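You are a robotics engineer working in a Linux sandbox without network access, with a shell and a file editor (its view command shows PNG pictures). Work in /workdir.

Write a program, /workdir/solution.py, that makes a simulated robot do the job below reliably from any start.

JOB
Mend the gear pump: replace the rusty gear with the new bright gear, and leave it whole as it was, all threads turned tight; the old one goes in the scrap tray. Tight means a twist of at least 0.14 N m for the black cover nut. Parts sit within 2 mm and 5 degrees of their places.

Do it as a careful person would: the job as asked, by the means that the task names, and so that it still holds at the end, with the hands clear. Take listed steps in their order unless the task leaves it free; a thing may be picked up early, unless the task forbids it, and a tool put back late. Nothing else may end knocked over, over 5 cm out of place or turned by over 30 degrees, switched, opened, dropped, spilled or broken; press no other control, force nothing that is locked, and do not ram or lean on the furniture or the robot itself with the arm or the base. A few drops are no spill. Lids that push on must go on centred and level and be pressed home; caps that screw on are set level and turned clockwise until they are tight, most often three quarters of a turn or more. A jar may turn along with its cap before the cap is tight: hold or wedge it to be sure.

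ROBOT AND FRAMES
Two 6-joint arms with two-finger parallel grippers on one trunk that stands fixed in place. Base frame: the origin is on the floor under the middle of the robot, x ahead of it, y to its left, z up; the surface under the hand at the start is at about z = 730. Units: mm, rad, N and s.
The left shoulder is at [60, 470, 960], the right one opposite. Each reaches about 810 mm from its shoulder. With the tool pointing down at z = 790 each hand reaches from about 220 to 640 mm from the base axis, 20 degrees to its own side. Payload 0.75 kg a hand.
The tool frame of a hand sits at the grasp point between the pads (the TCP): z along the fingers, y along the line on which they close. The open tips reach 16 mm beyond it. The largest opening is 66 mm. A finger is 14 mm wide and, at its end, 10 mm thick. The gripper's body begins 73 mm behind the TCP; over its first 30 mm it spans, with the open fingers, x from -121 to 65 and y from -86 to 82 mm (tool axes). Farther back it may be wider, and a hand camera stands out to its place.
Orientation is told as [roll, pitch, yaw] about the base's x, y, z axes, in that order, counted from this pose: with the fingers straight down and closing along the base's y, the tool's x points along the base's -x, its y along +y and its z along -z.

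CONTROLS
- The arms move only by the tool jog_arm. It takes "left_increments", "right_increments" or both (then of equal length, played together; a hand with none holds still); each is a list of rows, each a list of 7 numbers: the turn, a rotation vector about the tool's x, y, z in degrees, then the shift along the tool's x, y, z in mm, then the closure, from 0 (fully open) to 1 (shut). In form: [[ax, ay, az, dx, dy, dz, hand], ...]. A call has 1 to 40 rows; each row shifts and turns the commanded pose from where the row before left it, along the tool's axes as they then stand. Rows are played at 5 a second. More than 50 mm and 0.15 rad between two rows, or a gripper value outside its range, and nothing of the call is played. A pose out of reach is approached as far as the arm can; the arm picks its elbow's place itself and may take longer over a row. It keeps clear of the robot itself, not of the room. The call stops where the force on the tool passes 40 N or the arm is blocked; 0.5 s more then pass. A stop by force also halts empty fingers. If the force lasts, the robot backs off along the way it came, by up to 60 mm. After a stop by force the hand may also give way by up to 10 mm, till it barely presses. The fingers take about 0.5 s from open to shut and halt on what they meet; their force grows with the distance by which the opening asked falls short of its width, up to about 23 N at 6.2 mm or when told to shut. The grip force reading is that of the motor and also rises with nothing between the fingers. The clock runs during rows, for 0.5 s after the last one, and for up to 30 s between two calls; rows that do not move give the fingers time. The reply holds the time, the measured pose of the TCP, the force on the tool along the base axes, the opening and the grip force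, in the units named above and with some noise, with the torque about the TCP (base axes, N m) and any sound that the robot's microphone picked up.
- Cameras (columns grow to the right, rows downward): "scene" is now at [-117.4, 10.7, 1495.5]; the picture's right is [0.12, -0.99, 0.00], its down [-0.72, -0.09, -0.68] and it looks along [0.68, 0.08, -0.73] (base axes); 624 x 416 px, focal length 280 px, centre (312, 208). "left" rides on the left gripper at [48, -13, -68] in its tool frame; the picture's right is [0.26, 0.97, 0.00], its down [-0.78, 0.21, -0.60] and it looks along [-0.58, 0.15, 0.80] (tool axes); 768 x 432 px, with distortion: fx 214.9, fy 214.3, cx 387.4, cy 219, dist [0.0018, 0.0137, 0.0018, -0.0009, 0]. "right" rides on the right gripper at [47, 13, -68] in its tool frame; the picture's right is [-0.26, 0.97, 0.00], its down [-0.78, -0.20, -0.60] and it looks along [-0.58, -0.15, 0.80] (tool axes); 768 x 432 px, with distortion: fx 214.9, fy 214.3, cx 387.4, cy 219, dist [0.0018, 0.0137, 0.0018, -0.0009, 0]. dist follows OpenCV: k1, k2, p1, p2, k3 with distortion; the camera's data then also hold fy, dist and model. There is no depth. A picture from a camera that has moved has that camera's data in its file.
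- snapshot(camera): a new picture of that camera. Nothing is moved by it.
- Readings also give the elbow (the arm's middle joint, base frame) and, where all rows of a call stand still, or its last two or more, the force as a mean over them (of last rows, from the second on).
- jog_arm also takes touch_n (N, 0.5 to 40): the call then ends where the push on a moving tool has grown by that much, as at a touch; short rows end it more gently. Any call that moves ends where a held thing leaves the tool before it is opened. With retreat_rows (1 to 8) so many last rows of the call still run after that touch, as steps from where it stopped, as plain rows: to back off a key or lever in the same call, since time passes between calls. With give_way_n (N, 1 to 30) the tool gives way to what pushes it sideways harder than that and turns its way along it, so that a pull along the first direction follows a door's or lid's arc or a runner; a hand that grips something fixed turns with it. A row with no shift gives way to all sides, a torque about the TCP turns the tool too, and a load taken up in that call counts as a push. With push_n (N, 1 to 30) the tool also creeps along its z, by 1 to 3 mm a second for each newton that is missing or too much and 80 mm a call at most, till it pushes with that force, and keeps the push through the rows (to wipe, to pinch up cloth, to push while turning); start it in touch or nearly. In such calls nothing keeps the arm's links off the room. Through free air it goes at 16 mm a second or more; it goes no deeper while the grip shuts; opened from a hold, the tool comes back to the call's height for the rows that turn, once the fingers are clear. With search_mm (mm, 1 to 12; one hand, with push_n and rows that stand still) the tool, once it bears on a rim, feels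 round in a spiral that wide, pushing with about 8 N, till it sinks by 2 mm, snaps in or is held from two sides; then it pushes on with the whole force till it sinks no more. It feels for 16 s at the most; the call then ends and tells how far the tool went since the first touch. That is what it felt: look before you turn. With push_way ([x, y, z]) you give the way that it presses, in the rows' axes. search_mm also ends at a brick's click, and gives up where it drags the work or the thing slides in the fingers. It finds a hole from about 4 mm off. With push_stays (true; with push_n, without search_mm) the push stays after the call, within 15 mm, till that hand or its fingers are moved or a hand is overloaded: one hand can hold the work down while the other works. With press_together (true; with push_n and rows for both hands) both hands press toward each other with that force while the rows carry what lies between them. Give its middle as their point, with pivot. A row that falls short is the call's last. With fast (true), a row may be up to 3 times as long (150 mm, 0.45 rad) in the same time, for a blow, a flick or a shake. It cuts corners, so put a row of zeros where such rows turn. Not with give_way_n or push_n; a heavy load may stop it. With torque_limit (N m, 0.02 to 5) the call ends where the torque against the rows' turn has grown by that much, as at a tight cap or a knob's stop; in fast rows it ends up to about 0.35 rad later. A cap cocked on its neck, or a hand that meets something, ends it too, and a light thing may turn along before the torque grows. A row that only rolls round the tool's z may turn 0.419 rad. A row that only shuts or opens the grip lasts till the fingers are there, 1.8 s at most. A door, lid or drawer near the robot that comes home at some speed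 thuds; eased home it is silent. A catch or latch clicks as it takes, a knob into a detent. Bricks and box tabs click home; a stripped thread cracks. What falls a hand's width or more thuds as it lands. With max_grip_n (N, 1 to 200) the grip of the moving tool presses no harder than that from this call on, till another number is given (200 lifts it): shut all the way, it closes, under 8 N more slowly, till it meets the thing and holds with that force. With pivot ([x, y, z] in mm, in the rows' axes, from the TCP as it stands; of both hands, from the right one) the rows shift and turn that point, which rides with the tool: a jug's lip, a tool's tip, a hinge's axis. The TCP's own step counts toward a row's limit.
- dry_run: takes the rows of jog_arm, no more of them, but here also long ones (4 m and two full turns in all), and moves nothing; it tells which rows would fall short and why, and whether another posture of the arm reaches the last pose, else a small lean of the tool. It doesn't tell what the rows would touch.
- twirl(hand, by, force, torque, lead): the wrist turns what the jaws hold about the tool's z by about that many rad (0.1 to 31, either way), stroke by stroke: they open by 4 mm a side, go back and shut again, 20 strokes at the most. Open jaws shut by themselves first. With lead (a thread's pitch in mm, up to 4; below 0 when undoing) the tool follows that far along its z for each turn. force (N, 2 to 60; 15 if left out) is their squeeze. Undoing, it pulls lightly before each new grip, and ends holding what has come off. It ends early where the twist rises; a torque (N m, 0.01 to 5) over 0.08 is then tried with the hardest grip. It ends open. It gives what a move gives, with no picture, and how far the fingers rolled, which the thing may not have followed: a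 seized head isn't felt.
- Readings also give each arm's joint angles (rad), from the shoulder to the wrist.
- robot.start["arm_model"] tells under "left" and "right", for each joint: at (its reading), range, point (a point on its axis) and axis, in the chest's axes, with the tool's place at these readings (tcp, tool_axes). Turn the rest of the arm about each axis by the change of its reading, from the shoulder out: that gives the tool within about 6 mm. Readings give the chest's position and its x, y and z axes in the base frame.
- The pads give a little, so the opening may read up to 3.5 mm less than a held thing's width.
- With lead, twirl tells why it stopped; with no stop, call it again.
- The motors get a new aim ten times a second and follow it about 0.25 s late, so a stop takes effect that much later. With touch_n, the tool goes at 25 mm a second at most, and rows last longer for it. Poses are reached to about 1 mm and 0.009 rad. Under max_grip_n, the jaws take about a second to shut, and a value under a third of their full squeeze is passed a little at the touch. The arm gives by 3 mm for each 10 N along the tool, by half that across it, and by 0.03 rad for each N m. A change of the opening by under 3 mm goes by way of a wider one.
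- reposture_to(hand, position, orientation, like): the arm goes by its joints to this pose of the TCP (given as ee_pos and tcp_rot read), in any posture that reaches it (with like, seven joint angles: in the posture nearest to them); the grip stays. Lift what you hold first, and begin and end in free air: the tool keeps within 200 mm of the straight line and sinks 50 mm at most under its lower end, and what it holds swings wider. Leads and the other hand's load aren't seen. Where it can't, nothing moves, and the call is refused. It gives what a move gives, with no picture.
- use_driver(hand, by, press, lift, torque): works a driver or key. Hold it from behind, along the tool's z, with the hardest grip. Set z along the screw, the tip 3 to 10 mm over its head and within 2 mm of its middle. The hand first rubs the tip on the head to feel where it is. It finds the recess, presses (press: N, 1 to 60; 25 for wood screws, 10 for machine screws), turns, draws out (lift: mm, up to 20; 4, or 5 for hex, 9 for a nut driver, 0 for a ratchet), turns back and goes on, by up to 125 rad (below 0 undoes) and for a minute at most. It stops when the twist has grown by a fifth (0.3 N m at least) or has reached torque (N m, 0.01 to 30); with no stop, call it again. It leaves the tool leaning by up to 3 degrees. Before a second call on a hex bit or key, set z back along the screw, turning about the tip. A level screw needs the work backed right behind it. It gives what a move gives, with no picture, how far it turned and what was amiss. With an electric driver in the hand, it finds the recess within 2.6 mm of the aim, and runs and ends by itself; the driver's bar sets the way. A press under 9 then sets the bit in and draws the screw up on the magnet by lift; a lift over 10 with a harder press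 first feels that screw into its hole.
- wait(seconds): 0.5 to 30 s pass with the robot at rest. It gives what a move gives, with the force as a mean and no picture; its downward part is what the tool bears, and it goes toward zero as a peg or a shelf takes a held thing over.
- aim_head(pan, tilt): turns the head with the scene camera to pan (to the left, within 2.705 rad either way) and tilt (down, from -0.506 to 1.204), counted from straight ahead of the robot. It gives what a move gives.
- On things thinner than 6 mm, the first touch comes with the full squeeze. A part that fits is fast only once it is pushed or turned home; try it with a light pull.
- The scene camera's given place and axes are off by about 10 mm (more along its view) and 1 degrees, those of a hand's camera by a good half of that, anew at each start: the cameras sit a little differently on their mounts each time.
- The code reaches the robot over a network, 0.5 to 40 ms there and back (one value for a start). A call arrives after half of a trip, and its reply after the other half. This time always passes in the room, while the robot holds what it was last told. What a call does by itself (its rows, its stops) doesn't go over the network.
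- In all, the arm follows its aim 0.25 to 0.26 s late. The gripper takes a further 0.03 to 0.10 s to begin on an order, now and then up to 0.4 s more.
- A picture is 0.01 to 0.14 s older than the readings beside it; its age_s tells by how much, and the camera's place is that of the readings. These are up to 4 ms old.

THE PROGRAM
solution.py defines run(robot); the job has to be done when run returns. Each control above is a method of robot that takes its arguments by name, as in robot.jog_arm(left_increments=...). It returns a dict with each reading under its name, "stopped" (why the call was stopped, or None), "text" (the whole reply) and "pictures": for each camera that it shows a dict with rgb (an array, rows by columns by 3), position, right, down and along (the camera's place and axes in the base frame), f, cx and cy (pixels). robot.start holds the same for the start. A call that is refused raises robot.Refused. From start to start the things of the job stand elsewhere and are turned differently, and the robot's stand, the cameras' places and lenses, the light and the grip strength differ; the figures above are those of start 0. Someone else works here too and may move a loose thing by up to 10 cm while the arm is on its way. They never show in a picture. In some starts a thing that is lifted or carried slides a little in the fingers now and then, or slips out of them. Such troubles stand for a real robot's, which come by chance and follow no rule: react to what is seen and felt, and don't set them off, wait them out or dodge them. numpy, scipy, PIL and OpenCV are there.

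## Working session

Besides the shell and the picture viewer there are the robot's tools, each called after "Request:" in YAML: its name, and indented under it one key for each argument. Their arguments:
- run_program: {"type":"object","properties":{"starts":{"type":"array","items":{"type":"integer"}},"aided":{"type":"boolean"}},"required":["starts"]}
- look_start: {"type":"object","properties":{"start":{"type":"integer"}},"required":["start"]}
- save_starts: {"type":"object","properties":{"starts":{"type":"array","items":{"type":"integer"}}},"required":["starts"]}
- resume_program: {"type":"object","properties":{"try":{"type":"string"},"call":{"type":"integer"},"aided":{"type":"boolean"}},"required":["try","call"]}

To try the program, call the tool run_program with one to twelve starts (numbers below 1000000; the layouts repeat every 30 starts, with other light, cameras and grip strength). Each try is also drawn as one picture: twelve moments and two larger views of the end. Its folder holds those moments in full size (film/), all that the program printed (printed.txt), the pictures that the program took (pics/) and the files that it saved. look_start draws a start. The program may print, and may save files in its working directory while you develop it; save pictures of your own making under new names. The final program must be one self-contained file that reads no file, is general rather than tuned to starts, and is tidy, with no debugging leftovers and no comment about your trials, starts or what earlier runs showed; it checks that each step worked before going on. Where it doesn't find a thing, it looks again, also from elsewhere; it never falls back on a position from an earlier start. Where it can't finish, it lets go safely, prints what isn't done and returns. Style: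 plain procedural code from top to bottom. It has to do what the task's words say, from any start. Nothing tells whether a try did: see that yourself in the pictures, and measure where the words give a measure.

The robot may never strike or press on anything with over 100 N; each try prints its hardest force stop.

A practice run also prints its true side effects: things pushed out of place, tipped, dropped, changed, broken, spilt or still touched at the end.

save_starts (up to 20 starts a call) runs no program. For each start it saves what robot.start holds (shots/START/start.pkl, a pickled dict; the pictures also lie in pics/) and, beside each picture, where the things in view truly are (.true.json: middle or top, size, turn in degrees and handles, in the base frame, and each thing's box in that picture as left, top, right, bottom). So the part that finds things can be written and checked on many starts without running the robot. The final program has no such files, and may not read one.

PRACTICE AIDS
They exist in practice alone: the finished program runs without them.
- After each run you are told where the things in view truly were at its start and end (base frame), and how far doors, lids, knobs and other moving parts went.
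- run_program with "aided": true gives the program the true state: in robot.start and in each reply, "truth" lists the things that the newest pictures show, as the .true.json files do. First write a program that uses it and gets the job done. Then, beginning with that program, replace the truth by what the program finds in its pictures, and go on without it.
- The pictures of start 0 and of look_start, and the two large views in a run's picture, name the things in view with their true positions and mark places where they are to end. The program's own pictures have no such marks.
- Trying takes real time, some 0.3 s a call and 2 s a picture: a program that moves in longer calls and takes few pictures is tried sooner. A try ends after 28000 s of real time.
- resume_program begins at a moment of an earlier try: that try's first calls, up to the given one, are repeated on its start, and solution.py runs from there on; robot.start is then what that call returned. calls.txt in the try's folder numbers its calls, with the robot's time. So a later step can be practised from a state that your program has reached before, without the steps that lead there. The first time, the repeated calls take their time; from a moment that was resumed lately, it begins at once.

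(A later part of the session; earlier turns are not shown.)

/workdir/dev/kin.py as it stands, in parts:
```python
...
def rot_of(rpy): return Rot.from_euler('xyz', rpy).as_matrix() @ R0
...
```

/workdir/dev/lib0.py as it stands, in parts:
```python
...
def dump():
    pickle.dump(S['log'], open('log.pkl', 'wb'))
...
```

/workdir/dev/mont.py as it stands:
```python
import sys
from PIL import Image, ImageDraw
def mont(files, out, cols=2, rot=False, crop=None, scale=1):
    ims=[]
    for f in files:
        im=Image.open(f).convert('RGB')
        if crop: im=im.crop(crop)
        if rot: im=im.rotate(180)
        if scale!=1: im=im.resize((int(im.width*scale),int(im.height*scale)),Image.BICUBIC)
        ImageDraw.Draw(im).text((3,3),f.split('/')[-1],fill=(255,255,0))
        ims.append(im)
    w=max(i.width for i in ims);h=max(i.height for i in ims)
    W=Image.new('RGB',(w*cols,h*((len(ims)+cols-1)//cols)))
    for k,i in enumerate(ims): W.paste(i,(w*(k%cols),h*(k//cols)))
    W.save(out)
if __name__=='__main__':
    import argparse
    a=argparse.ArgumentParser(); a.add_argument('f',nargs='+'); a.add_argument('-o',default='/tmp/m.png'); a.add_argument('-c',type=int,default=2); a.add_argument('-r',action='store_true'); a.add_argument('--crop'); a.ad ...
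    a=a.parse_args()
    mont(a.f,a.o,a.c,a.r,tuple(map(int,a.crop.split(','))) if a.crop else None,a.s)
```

View /tmp/a.png

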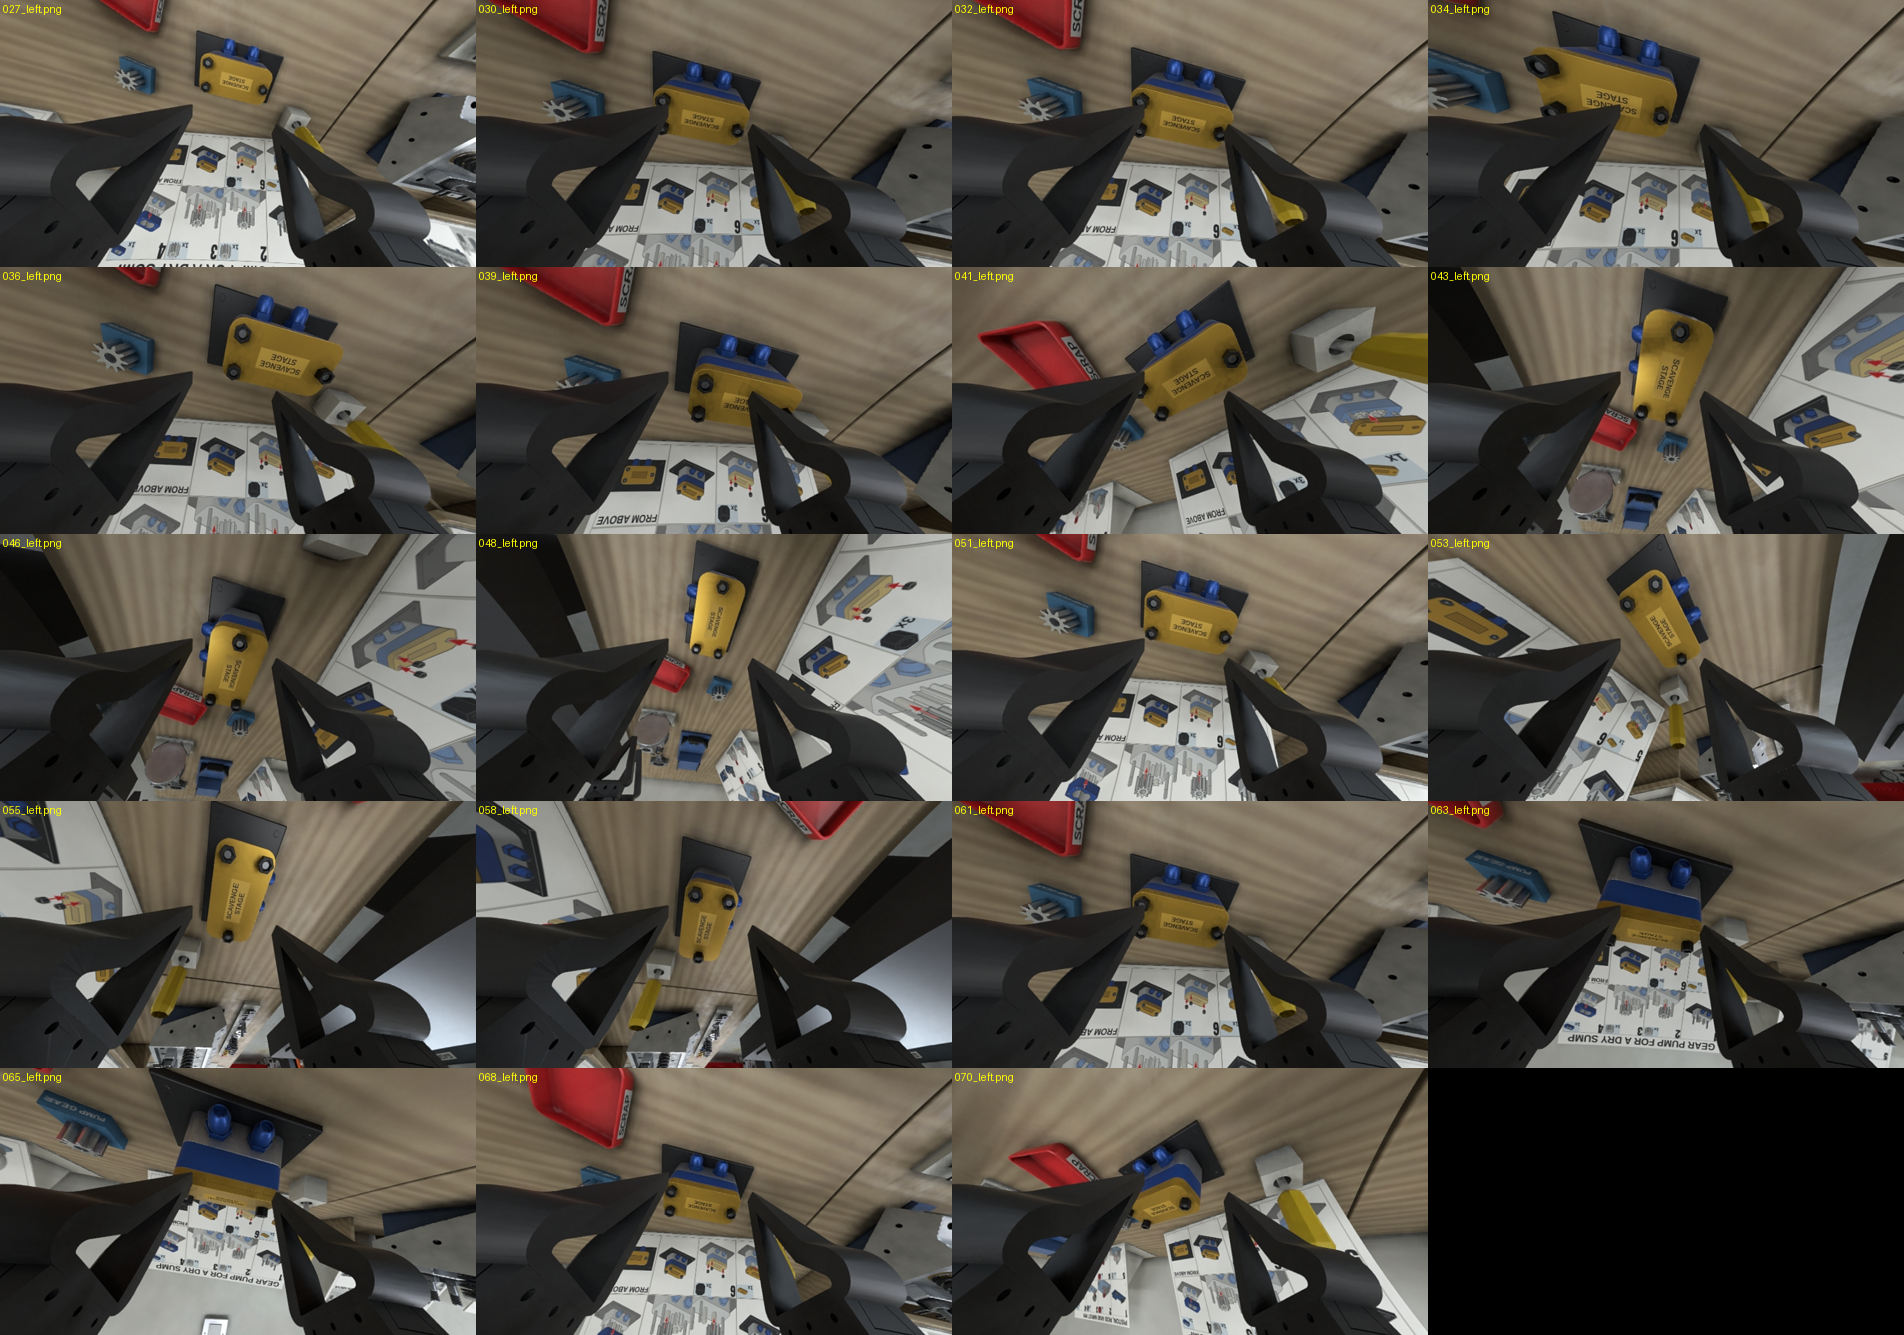

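View /tmp/b.png

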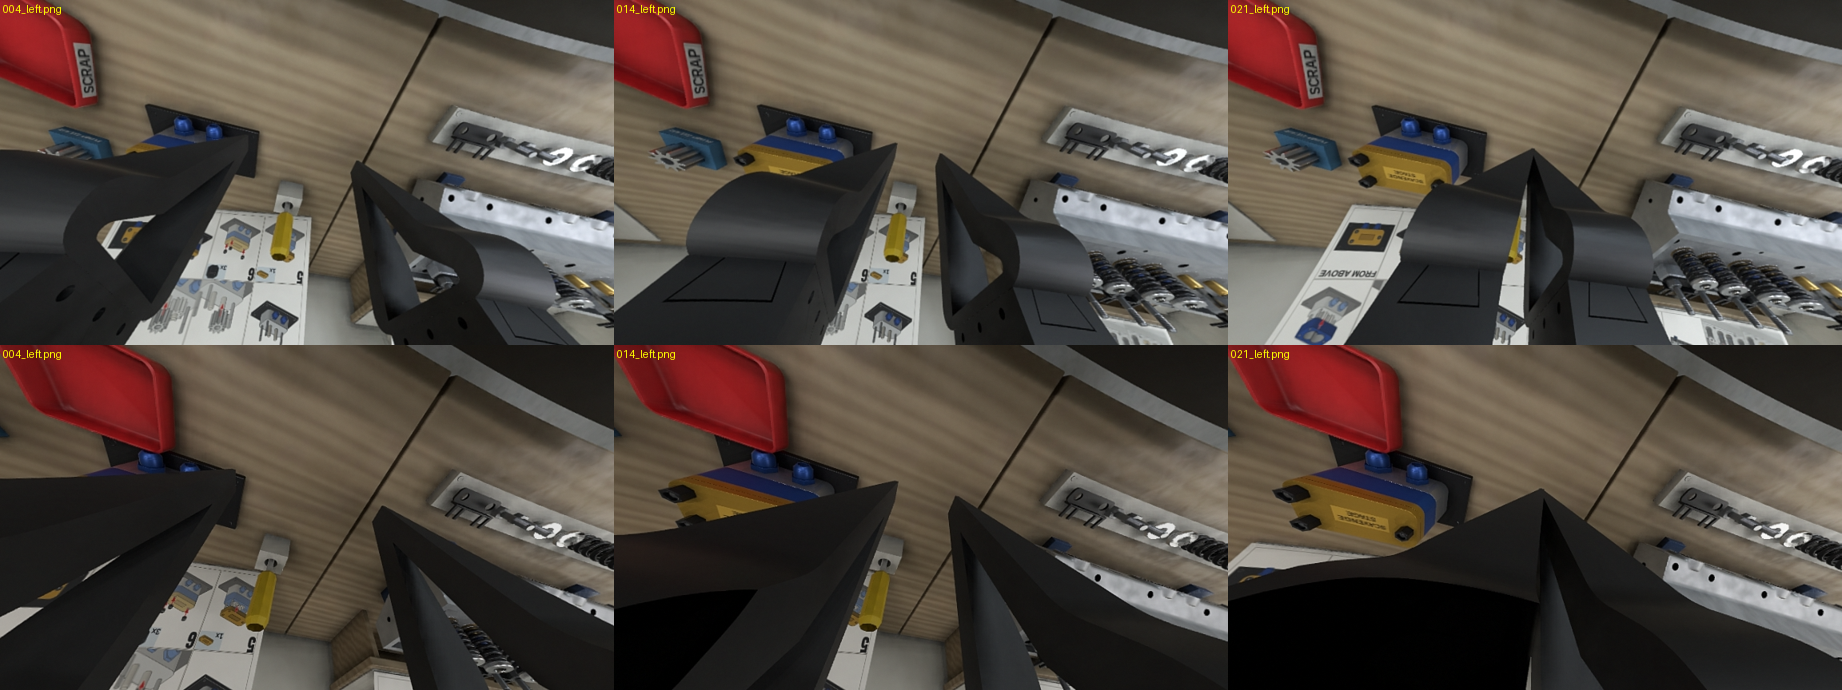

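```bash
cd /workdir; cat > /tmp/a.py <<'EOF'
import sys; sys.path.insert(0,'dev')
from kin import *
np.set_printoptions(precision=2,suppress=True,linewidth=200)
for s in range(30):
    d=pickle.load(open(f'shots/{s}/start.pkl','rb'))
    o=[]
    for h in ('left','right'):
        p=d['pictures'][h]; R=rot_of(d[h+'_tcp_rot'])
        o+= [ (R.T@(p['position']-d[h+'_ee_pos'])).round(0), R.T@p['along'], R.T@p['right'], p['f']]
    print(s,*o)
EOF
python3 /tmp/a.py; python3 dev/mont.py $(for i in $(seq 0 29); do echo shots/$i/pics/000_left.png; done) -c 5 -s 0.5 -o /tmp/a.png
```

```text
0 [ 48. -11. -68.] [-0.58  0.15  0.8 ] [ 0.25  0.97 -0.  ] 214.9 [ 48.  13. -68.] [-0.58 -0.15  0.8 ] [-0.25  0.97 -0.  ] 214.9
1 [ 48. -11. -67.] [-0.58  0.15  0.8 ] [0.25 0.97 0.  ] 214.9 [ 48.  13. -67.] [-0.58 -0.15  0.8 ] [-0.26  0.97 -0.  ] 214.9
2 [ 48. -12. -70.] [-0.58  0.15  0.8 ] [0.25 0.97 0.  ] 214.9 [ 46.  12. -67.] [-0.58 -0.16  0.8 ] [-0.26  0.97  0.  ] 214.9
3 [ 49. -12. -68.] [-0.58  0.15  0.8 ] [ 0.26  0.97 -0.  ] 214.9 [ 49.  12. -68.] [-0.58 -0.15  0.8 ] [-0.25  0.97  0.  ] 214.9
4 [ 48. -13. -69.] [-0.58  0.15  0.8 ] [ 0.26  0.97 -0.  ] 214.9 [ 48.  10. -67.] [-0.58 -0.15  0.8 ] [-0.26  0.97  0.  ] 214.9
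5 [ 47. -12. -69.] [-0.58  0.15  0.8 ] [ 0.25  0.97 -0.  ] 214.9 [ 48.  12. -68.] [-0.58 -0.15  0.8 ] [-0.25  0.97 -0.  ] 214.9
6 [ 46. -11. -67.] [-0.58  0.15  0.8 ] [ 0.26  0.97 -0.  ] 214.9 [ 48.  13. -67.] [-0.58 -0.15  0.8 ] [-0.26  0.97 -0.  ] 214.9
7 [ 46. -12. -68.] [-0.58  0.15  0.8 ] [0.26 0.97 0.  ] 214.9 [ 45.  14. -68.] [-0.58 -0.15  0.8 ] [-0.25  0.97  0.  ] 214.9
8 [ 48. -11. -68.] [-0.58  0.15  0.8 ] [ 0.26  0.97 -0.  ] 214.9 [ 48.  14. -67.] [-0.58 -0.16  0.8 ] [-0.26  0.97  0.  ] 214.9
9 [ 48. -13. -68.] [-0.58  0.15  0.8 ] [0.26 0.97 0.  ] 214.9 [ 46.  13. -67.] [-0.58 -0.15  0.8 ] [-0.26  0.97 -0.  ] 214.9
10 [ 46. -12. -68.] [-0.58  0.15  0.8 ] [ 0.26  0.97 -0.  ] 214.9 [ 47.  14. -68.] [-0.58 -0.15  0.8 ] [-0.26  0.97  0.  ] 214.9
11 [ 48. -14. -67.] [-0.58  0.15  0.8 ] [0.26 0.97 0.  ] 214.9 [ 46.  11. -66.] [-0.58 -0.15  0.8 ] [-0.26  0.97  0.  ] 214.9
12 [ 47. -11. -69.] [-0.58  0.15  0.8 ] [ 0.26  0.97 -0.  ] 214.9 [ 49.  13. -68.] [-0.58 -0.15  0.8 ] [-0.26  0.97  0.  ] 214.9
13 [ 47. -12. -68.] [-0.58  0.15  0.8 ] [0.26 0.97 0.  ] 214.9 [ 46.  14. -69.] [-0.58 -0.15  0.8 ] [-0.26  0.97 -0.  ] 214.9
14 [ 49. -12. -67.] [-0.58  0.16  0.8 ] [ 0.26  0.97 -0.  ] 214.9 [ 48.  12. -67.] [-0.58 -0.15  0.8 ] [-0.26  0.97  0.  ] 214.9
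15 [ 47. -13. -67.] [-0.58  0.15  0.8 ] [ 0.26  0.97 -0.  ] 214.9 [ 47.  14. -70.] [-0.58 -0.15  0.8 ] [-0.25  0.97  0.  ] 214.9
16 [ 47. -13. -67.] [-0.58  0.15  0.8 ] [ 0.25  0.97 -0.  ] 214.9 [ 47.  11. -66.] [-0.58 -0.15  0.8 ] [-0.26  0.97 -0.  ] 214.9
17 [ 48. -13. -69.] [-0.58  0.15  0.8 ] [ 0.26  0.97 -0.  ] 214.9 [ 48.  12. -67.] [-0.58 -0.15  0.8 ] [-0.26  0.97  0.  ] 214.9
18 [ 48. -12. -67.] [-0.58  0.15  0.8 ] [ 0.26  0.97 -0.  ] 214.9 [ 47.  12. -66.] [-0.58 -0.15  0.8 ] [-0.26  0.97 -0.  ] 214.9
19 [ 48. -13. -67.] [-0.58  0.15  0.8 ] [ 0.26  0.97 -0.  ] 214.9 [ 48.  13. -66.] [-0.58 -0.15  0.8 ] [-0.26  0.97  0.  ] 214.9
20 [ 47. -13. -66.] [-0.58  0.15  0.8 ] [0.26 0.97 0.  ] 214.9 [ 47.  14. -67.] [-0.58 -0.15  0.8 ] [-0.26  0.97  0.  ] 214.9
21 [ 47. -13. -69.] [-0.57  0.15  0.81] [0.26 0.97 0.  ] 214.9 [ 47.  12. -66.] [-0.58 -0.15  0.8 ] [-0.26  0.97  0.  ] 214.9
22 [ 47. -12. -68.] [-0.58  0.15  0.8 ] [0.26 0.97 0.  ] 214.9 [ 48.  13. -67.] [-0.58 -0.15  0.8 ] [-0.26  0.97  0.  ] 214.9
23 [ 49. -14. -68.] [-0.58  0.15  0.8 ] [ 0.26  0.97 -0.  ] 214.9 [ 49.  11. -67.] [-0.57 -0.15  0.8 ] [-0.25  0.97  0.  ] 214.9
24 [ 48. -13. -68.] [-0.58  0.15  0.8 ] [ 0.26  0.97 -0.  ] 214.9 [ 46.  12. -69.] [-0.58 -0.15  0.8 ] [-0.26  0.97 -0.  ] 214.9
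25 [ 48. -14. -68.] [-0.58  0.15  0.8 ] [ 0.26  0.97 -0.  ] 214.9 [ 47.  11. -67.] [-0.58 -0.15  0.8 ] [-0.25  0.97  0.  ] 214.9
26 [ 45. -13. -69.] [-0.58  0.15  0.8 ] [ 0.26  0.97 -0.  ] 214.9 [ 46.  14. -67.] [-0.58 -0.15  0.8 ] [-0.26  0.97  0.  ] 214.9
27 [ 48. -13. -69.] [-0.58  0.15  0.8 ] [ 0.26  0.97 -0.  ] 214.9 [ 50.  11. -67.] [-0.58 -0.15  0.8 ] [-0.26  0.97 -0.  ] 214.9
28 [ 48. -12. -68.] [-0.58  0.15  0.8 ] [0.26 0.97 0.  ] 214.9 [ 47.  14. -66.] [-0.58 -0.15  0.8 ] [-0.26  0.97  0.  ] 214.9
29 [ 46. -12. -68.] [-0.58  0.15  0.8 ] [ 0.26  0.97 -0.  ] 214.9 [ 47.  13. -67.] [-0.58 -0.16  0.8 ] [-0.26  0.97  0.  ] 214.9
```

View /tmp/a.png

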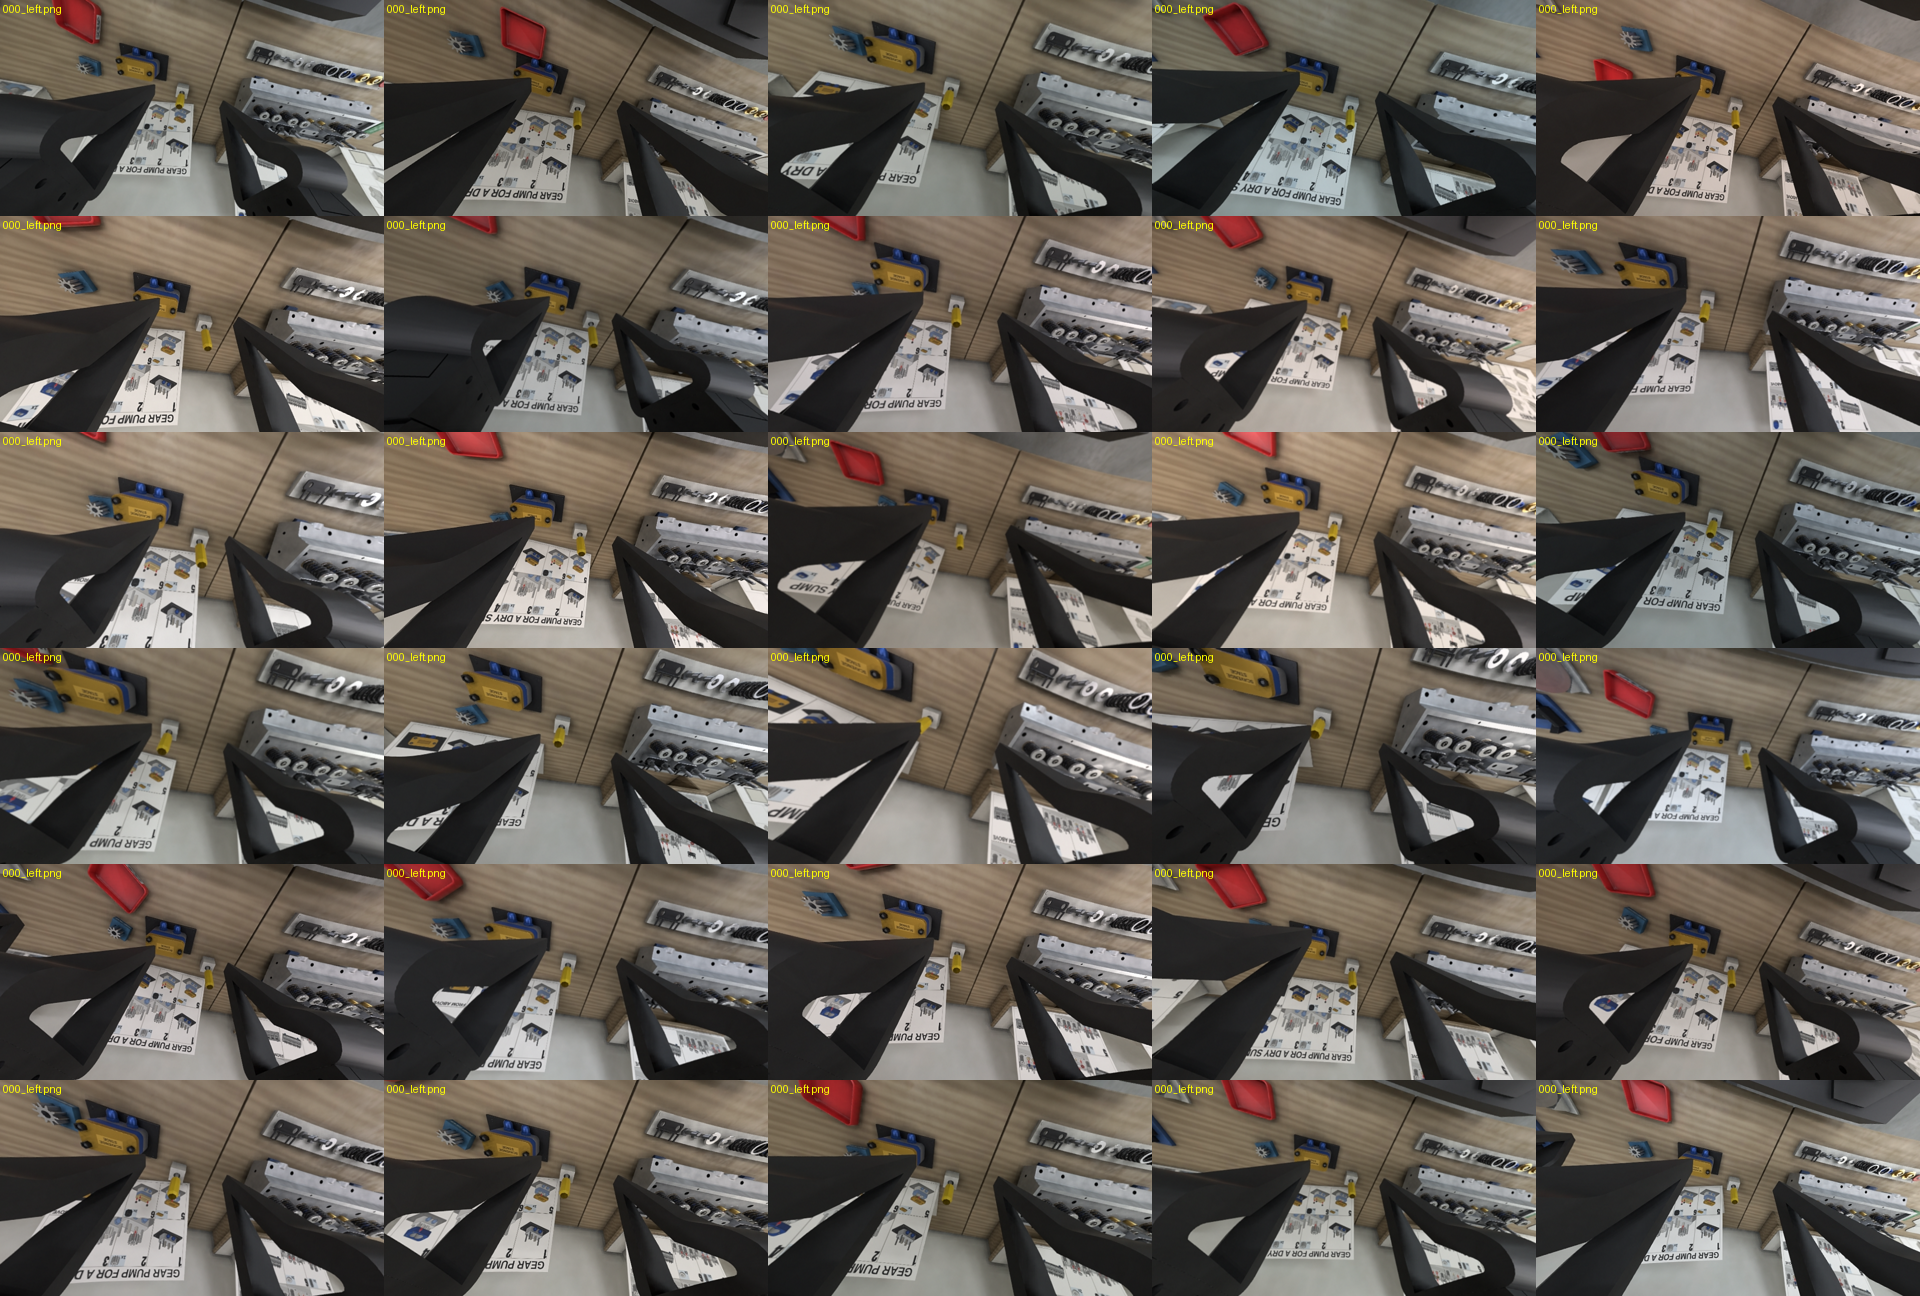

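```bash
cd /workdir; cat > /tmp/a.py <<'EOF'
import cv2, numpy as np, glob
fs=[]
for s in (0,1,2):
    l=sorted(glob.glob(f'runs/006_start{s}/pics/*left.png'))
    fs+=[l[1],l[5]]
ims=[]
for f in fs:
    im=cv2.imread(f)[130:330,230:530].astype(np.float32)/255
    ims.append(cv2.resize((im**0.5*255).astype(np.uint8),None,fx=3,fy=3,interpolation=cv2.INTER_CUBIC))
cv2.imwrite('/tmp/a.png',np.vstack([np.hstack(ims[i:i+2]) for i in (0,2,4)]))
im=cv2.imread('runs/006_start0/pics/'+sorted(x.split('/')[-1] for x in glob.glob('runs/006_start0/pics/*right.png'))[0])
EOF
python3 /tmp/a.py
```

```text
(no output)
```

View /tmp/a.png

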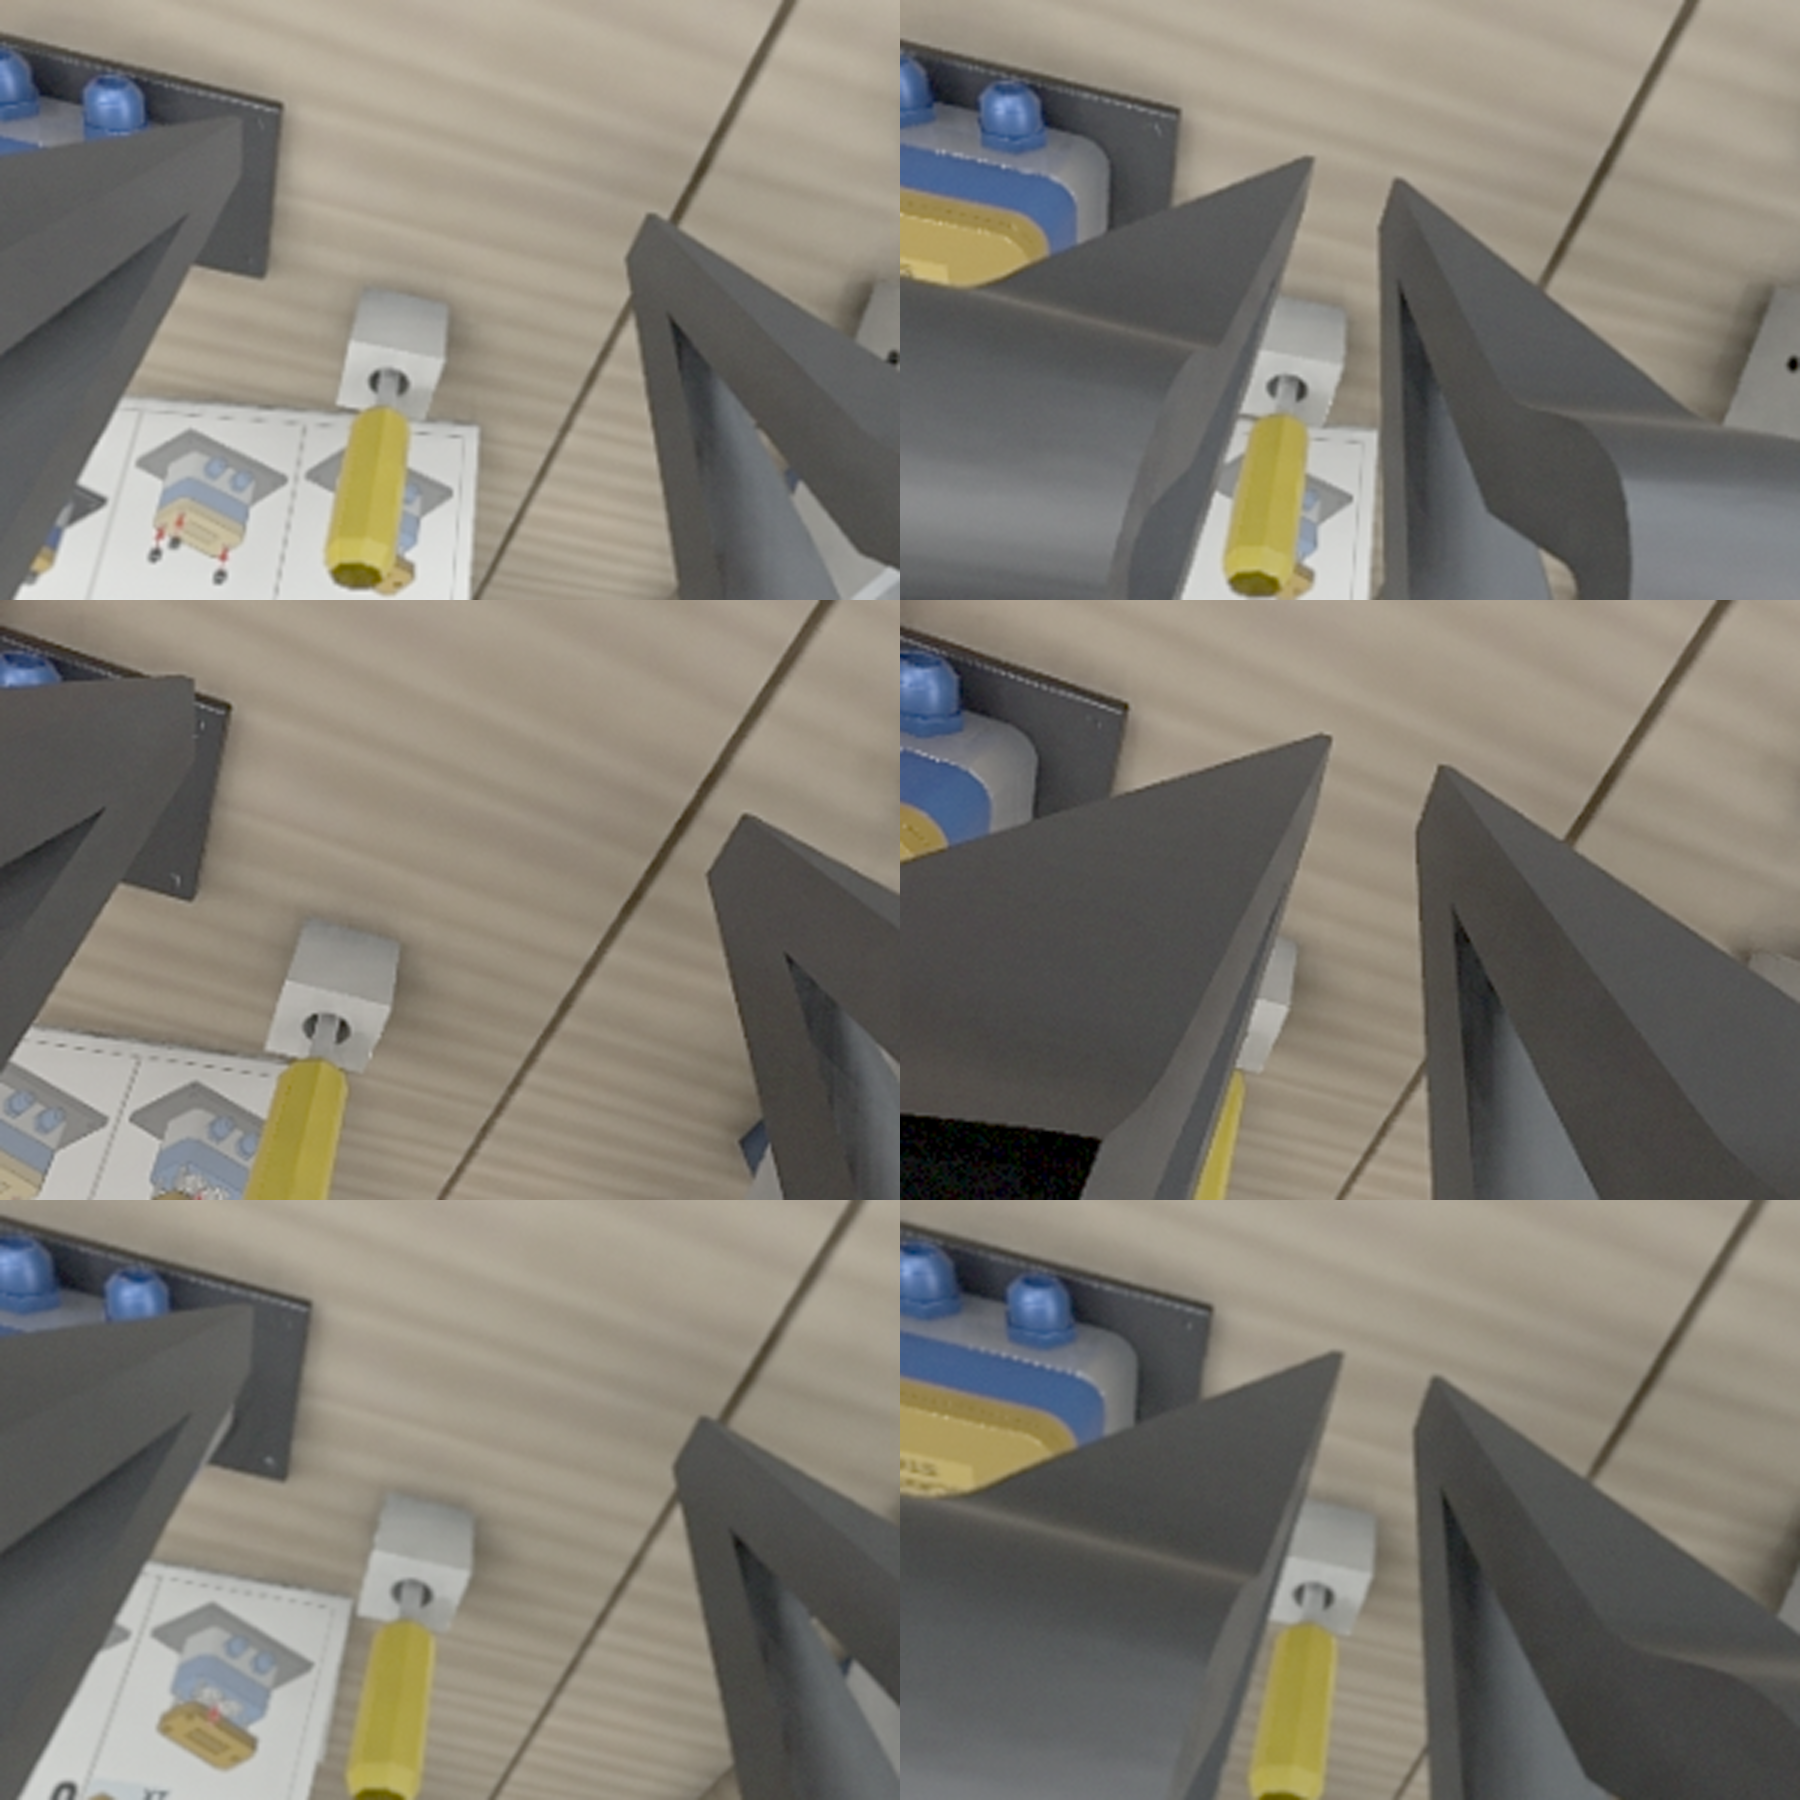

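```bash
cd /workdir; cat > dev/vis.py <<'EOF'
import numpy as np, cv2
from scipy.spatial.transform import Rotation as Rot
from scipy.ndimage import gaussian_filter1d
K=dict(f=214.9,fy=214.3,cx=387.4,cy=219.0,dist=np.array([0.0018,0.0137,0.0018,-0.0009,0]))
def proj(c,P):
    z=np.maximum(P[...,2],1e-3); x=P[...,0]/z; y=P[...,1]/z
    k1,k2,p1,p2,k3=c.get('dist',np.zeros(5)); r2=np.minimum(x*x+y*y,9); s=1+k1*r2+k2*r2*r2+k3*r2**3
    return np.stack([c['f']*(x*s+2*p1*x*y+p2*(r2+2*x*x))+c['cx'], c.get('fy',c['f'])*(y*s+p1*(r2+2*y*y)+2*p2*x*y)+c['cy']],-1)
def ray(c,uv):
    Km=np.array([[c['f'],0,c['cx']],[0,c.get('fy',c['f']),c['cy']],[0,0,1]])
    u=cv2.undistortPointsIter(np.asarray(uv,float).reshape(-1,1,2),Km,np.asarray(c.get('dist',np.zeros(5)),float),None,None,(3,40,1e-9))[:,0]
    return np.c_[u,np.ones(len(u))]
def samp(img,uv):
    sh=uv.shape[:-1]; u=uv.reshape(-1,2).astype(np.float32); n=len(u); pad=(-n)%1000
    u=np.vstack([u,np.zeros((pad,2),np.float32)]).reshape(-1,1000,2)
    o=cv2.remap(img,u[...,0],u[...,1],cv2.INTER_LINEAR,borderMode=cv2.BORDER_REPLICATE)
    return o.reshape(n+pad,-1)[:n].reshape(sh+img.shape[2:])
def T(R=np.eye(3),t=(0,0,0)):
    M=np.eye(4); M[:3,:3]=R; M[:3,3]=t; return M
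def ap(M,P): return np.asarray(P)@M[:3,:3].T+M[:3,3]
def dT(x): return T(Rot.from_rotvec(x[3:]).as_matrix(),x[:3])
def logT(M): return np.r_[M[:3,3],Rot.from_matrix(M[:3,:3]).as_rotvec()]
inv=np.linalg.inv
def camT(p): return T(Rot.from_matrix(np.c_[p['right'],p['down'],p['along']]).as_matrix(),p['position'])
EOF
cat > dev/fing.py <<'EOF'
import sys; sys.path.insert(0,'dev')
from kin import *; from vis import *
from scipy.optimize import least_squares
np.set_printoptions(precision=3,suppress=True,linewidth=200)
# nominal mount
M={'left':[],'right':[]}; D=[]
for s in range(30):
    d=pickle.load(open(f'shots/{s}/start.pkl','rb'))
    for h in M:
        M[h].append(inv(T(rot_of(d[h+'_tcp_rot']),d[h+'_ee_pos']))@camT(d['pictures'][h]))
        D.append(dict(key=(s,h),h=h,w=d[h+'_grip_width'],rgb=d['pictures'][h]['rgb']))
NOM={h:T(Rot.from_matrix(np.array(M[h])[:,:3,:3]).mean().as_matrix(),np.array(M[h])[:,:3,3].mean(0)) for h in M}
print(NOM, np.array(M['left'])[:,:3,3].std(0))
for s in range(3):
    last=None
    for t,r in pickle.load(open(f'runs/006_start{s}/log.pkl','rb')):
        if 'left_ee_pos' in r: last=r
        if t=='fing':
            for h,p in r['pictures'].items():
                if last[h+'_grip_width']>10: D.append(dict(key=(s,h),h=h,w=last[h+'_grip_width'],rgb=p['rgb']))
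print([round(d['w'],1) for d in D[60:72]])
pickle.dump((NOM,D),open('/tmp/fing.pkl','wb'))
Tc=NOM['left']@T(t=(0,0,-6))
for uv,y in [((310.3,169.3),-33),((310.3,188),-33),((447.3,201.3),33),((439,216.3),33),((230,187),-40),((236,330),-33),((457,330),33)]:
    r=Tc[:3,:3]@ray(K,uv)[0]; print(Tc[:3,3]+r*(y-Tc[1,3])/r[1])
EOF
python3 dev/fing.py
```

```text
{'left': array([[  0.256,  -0.776,  -0.577,  47.454],
       [  0.967,   0.205,   0.153, -12.392],
       [ -0.   ,  -0.597,   0.803, -67.937],
       [  0.   ,   0.   ,   0.   ,   1.   ]]), 'right': array([[ -0.256,  -0.776,  -0.577,  47.321],
       [  0.967,  -0.205,  -0.153,  12.662],
       [  0.001,  -0.597,   0.802, -67.222],
       [  0.   ,   0.   ,   0.   ,   1.   ]])} [0.86  0.83  0.855]
[65.7, 66.0, 53.1, 52.7, 40.2, 40.2, 26.1, 25.9, 12.9, 13.0, 65.8, 65.9]
[ 11.024 -33.      4.108]
[  1.843 -33.      5.692]
[ 0.575 33.    24.49 ]
[-10.235  33.     25.283]
[ 21.186 -40.    -31.783]
[ -3.773 -33.    -49.082]
[-21.555  33.    -32.615]
```

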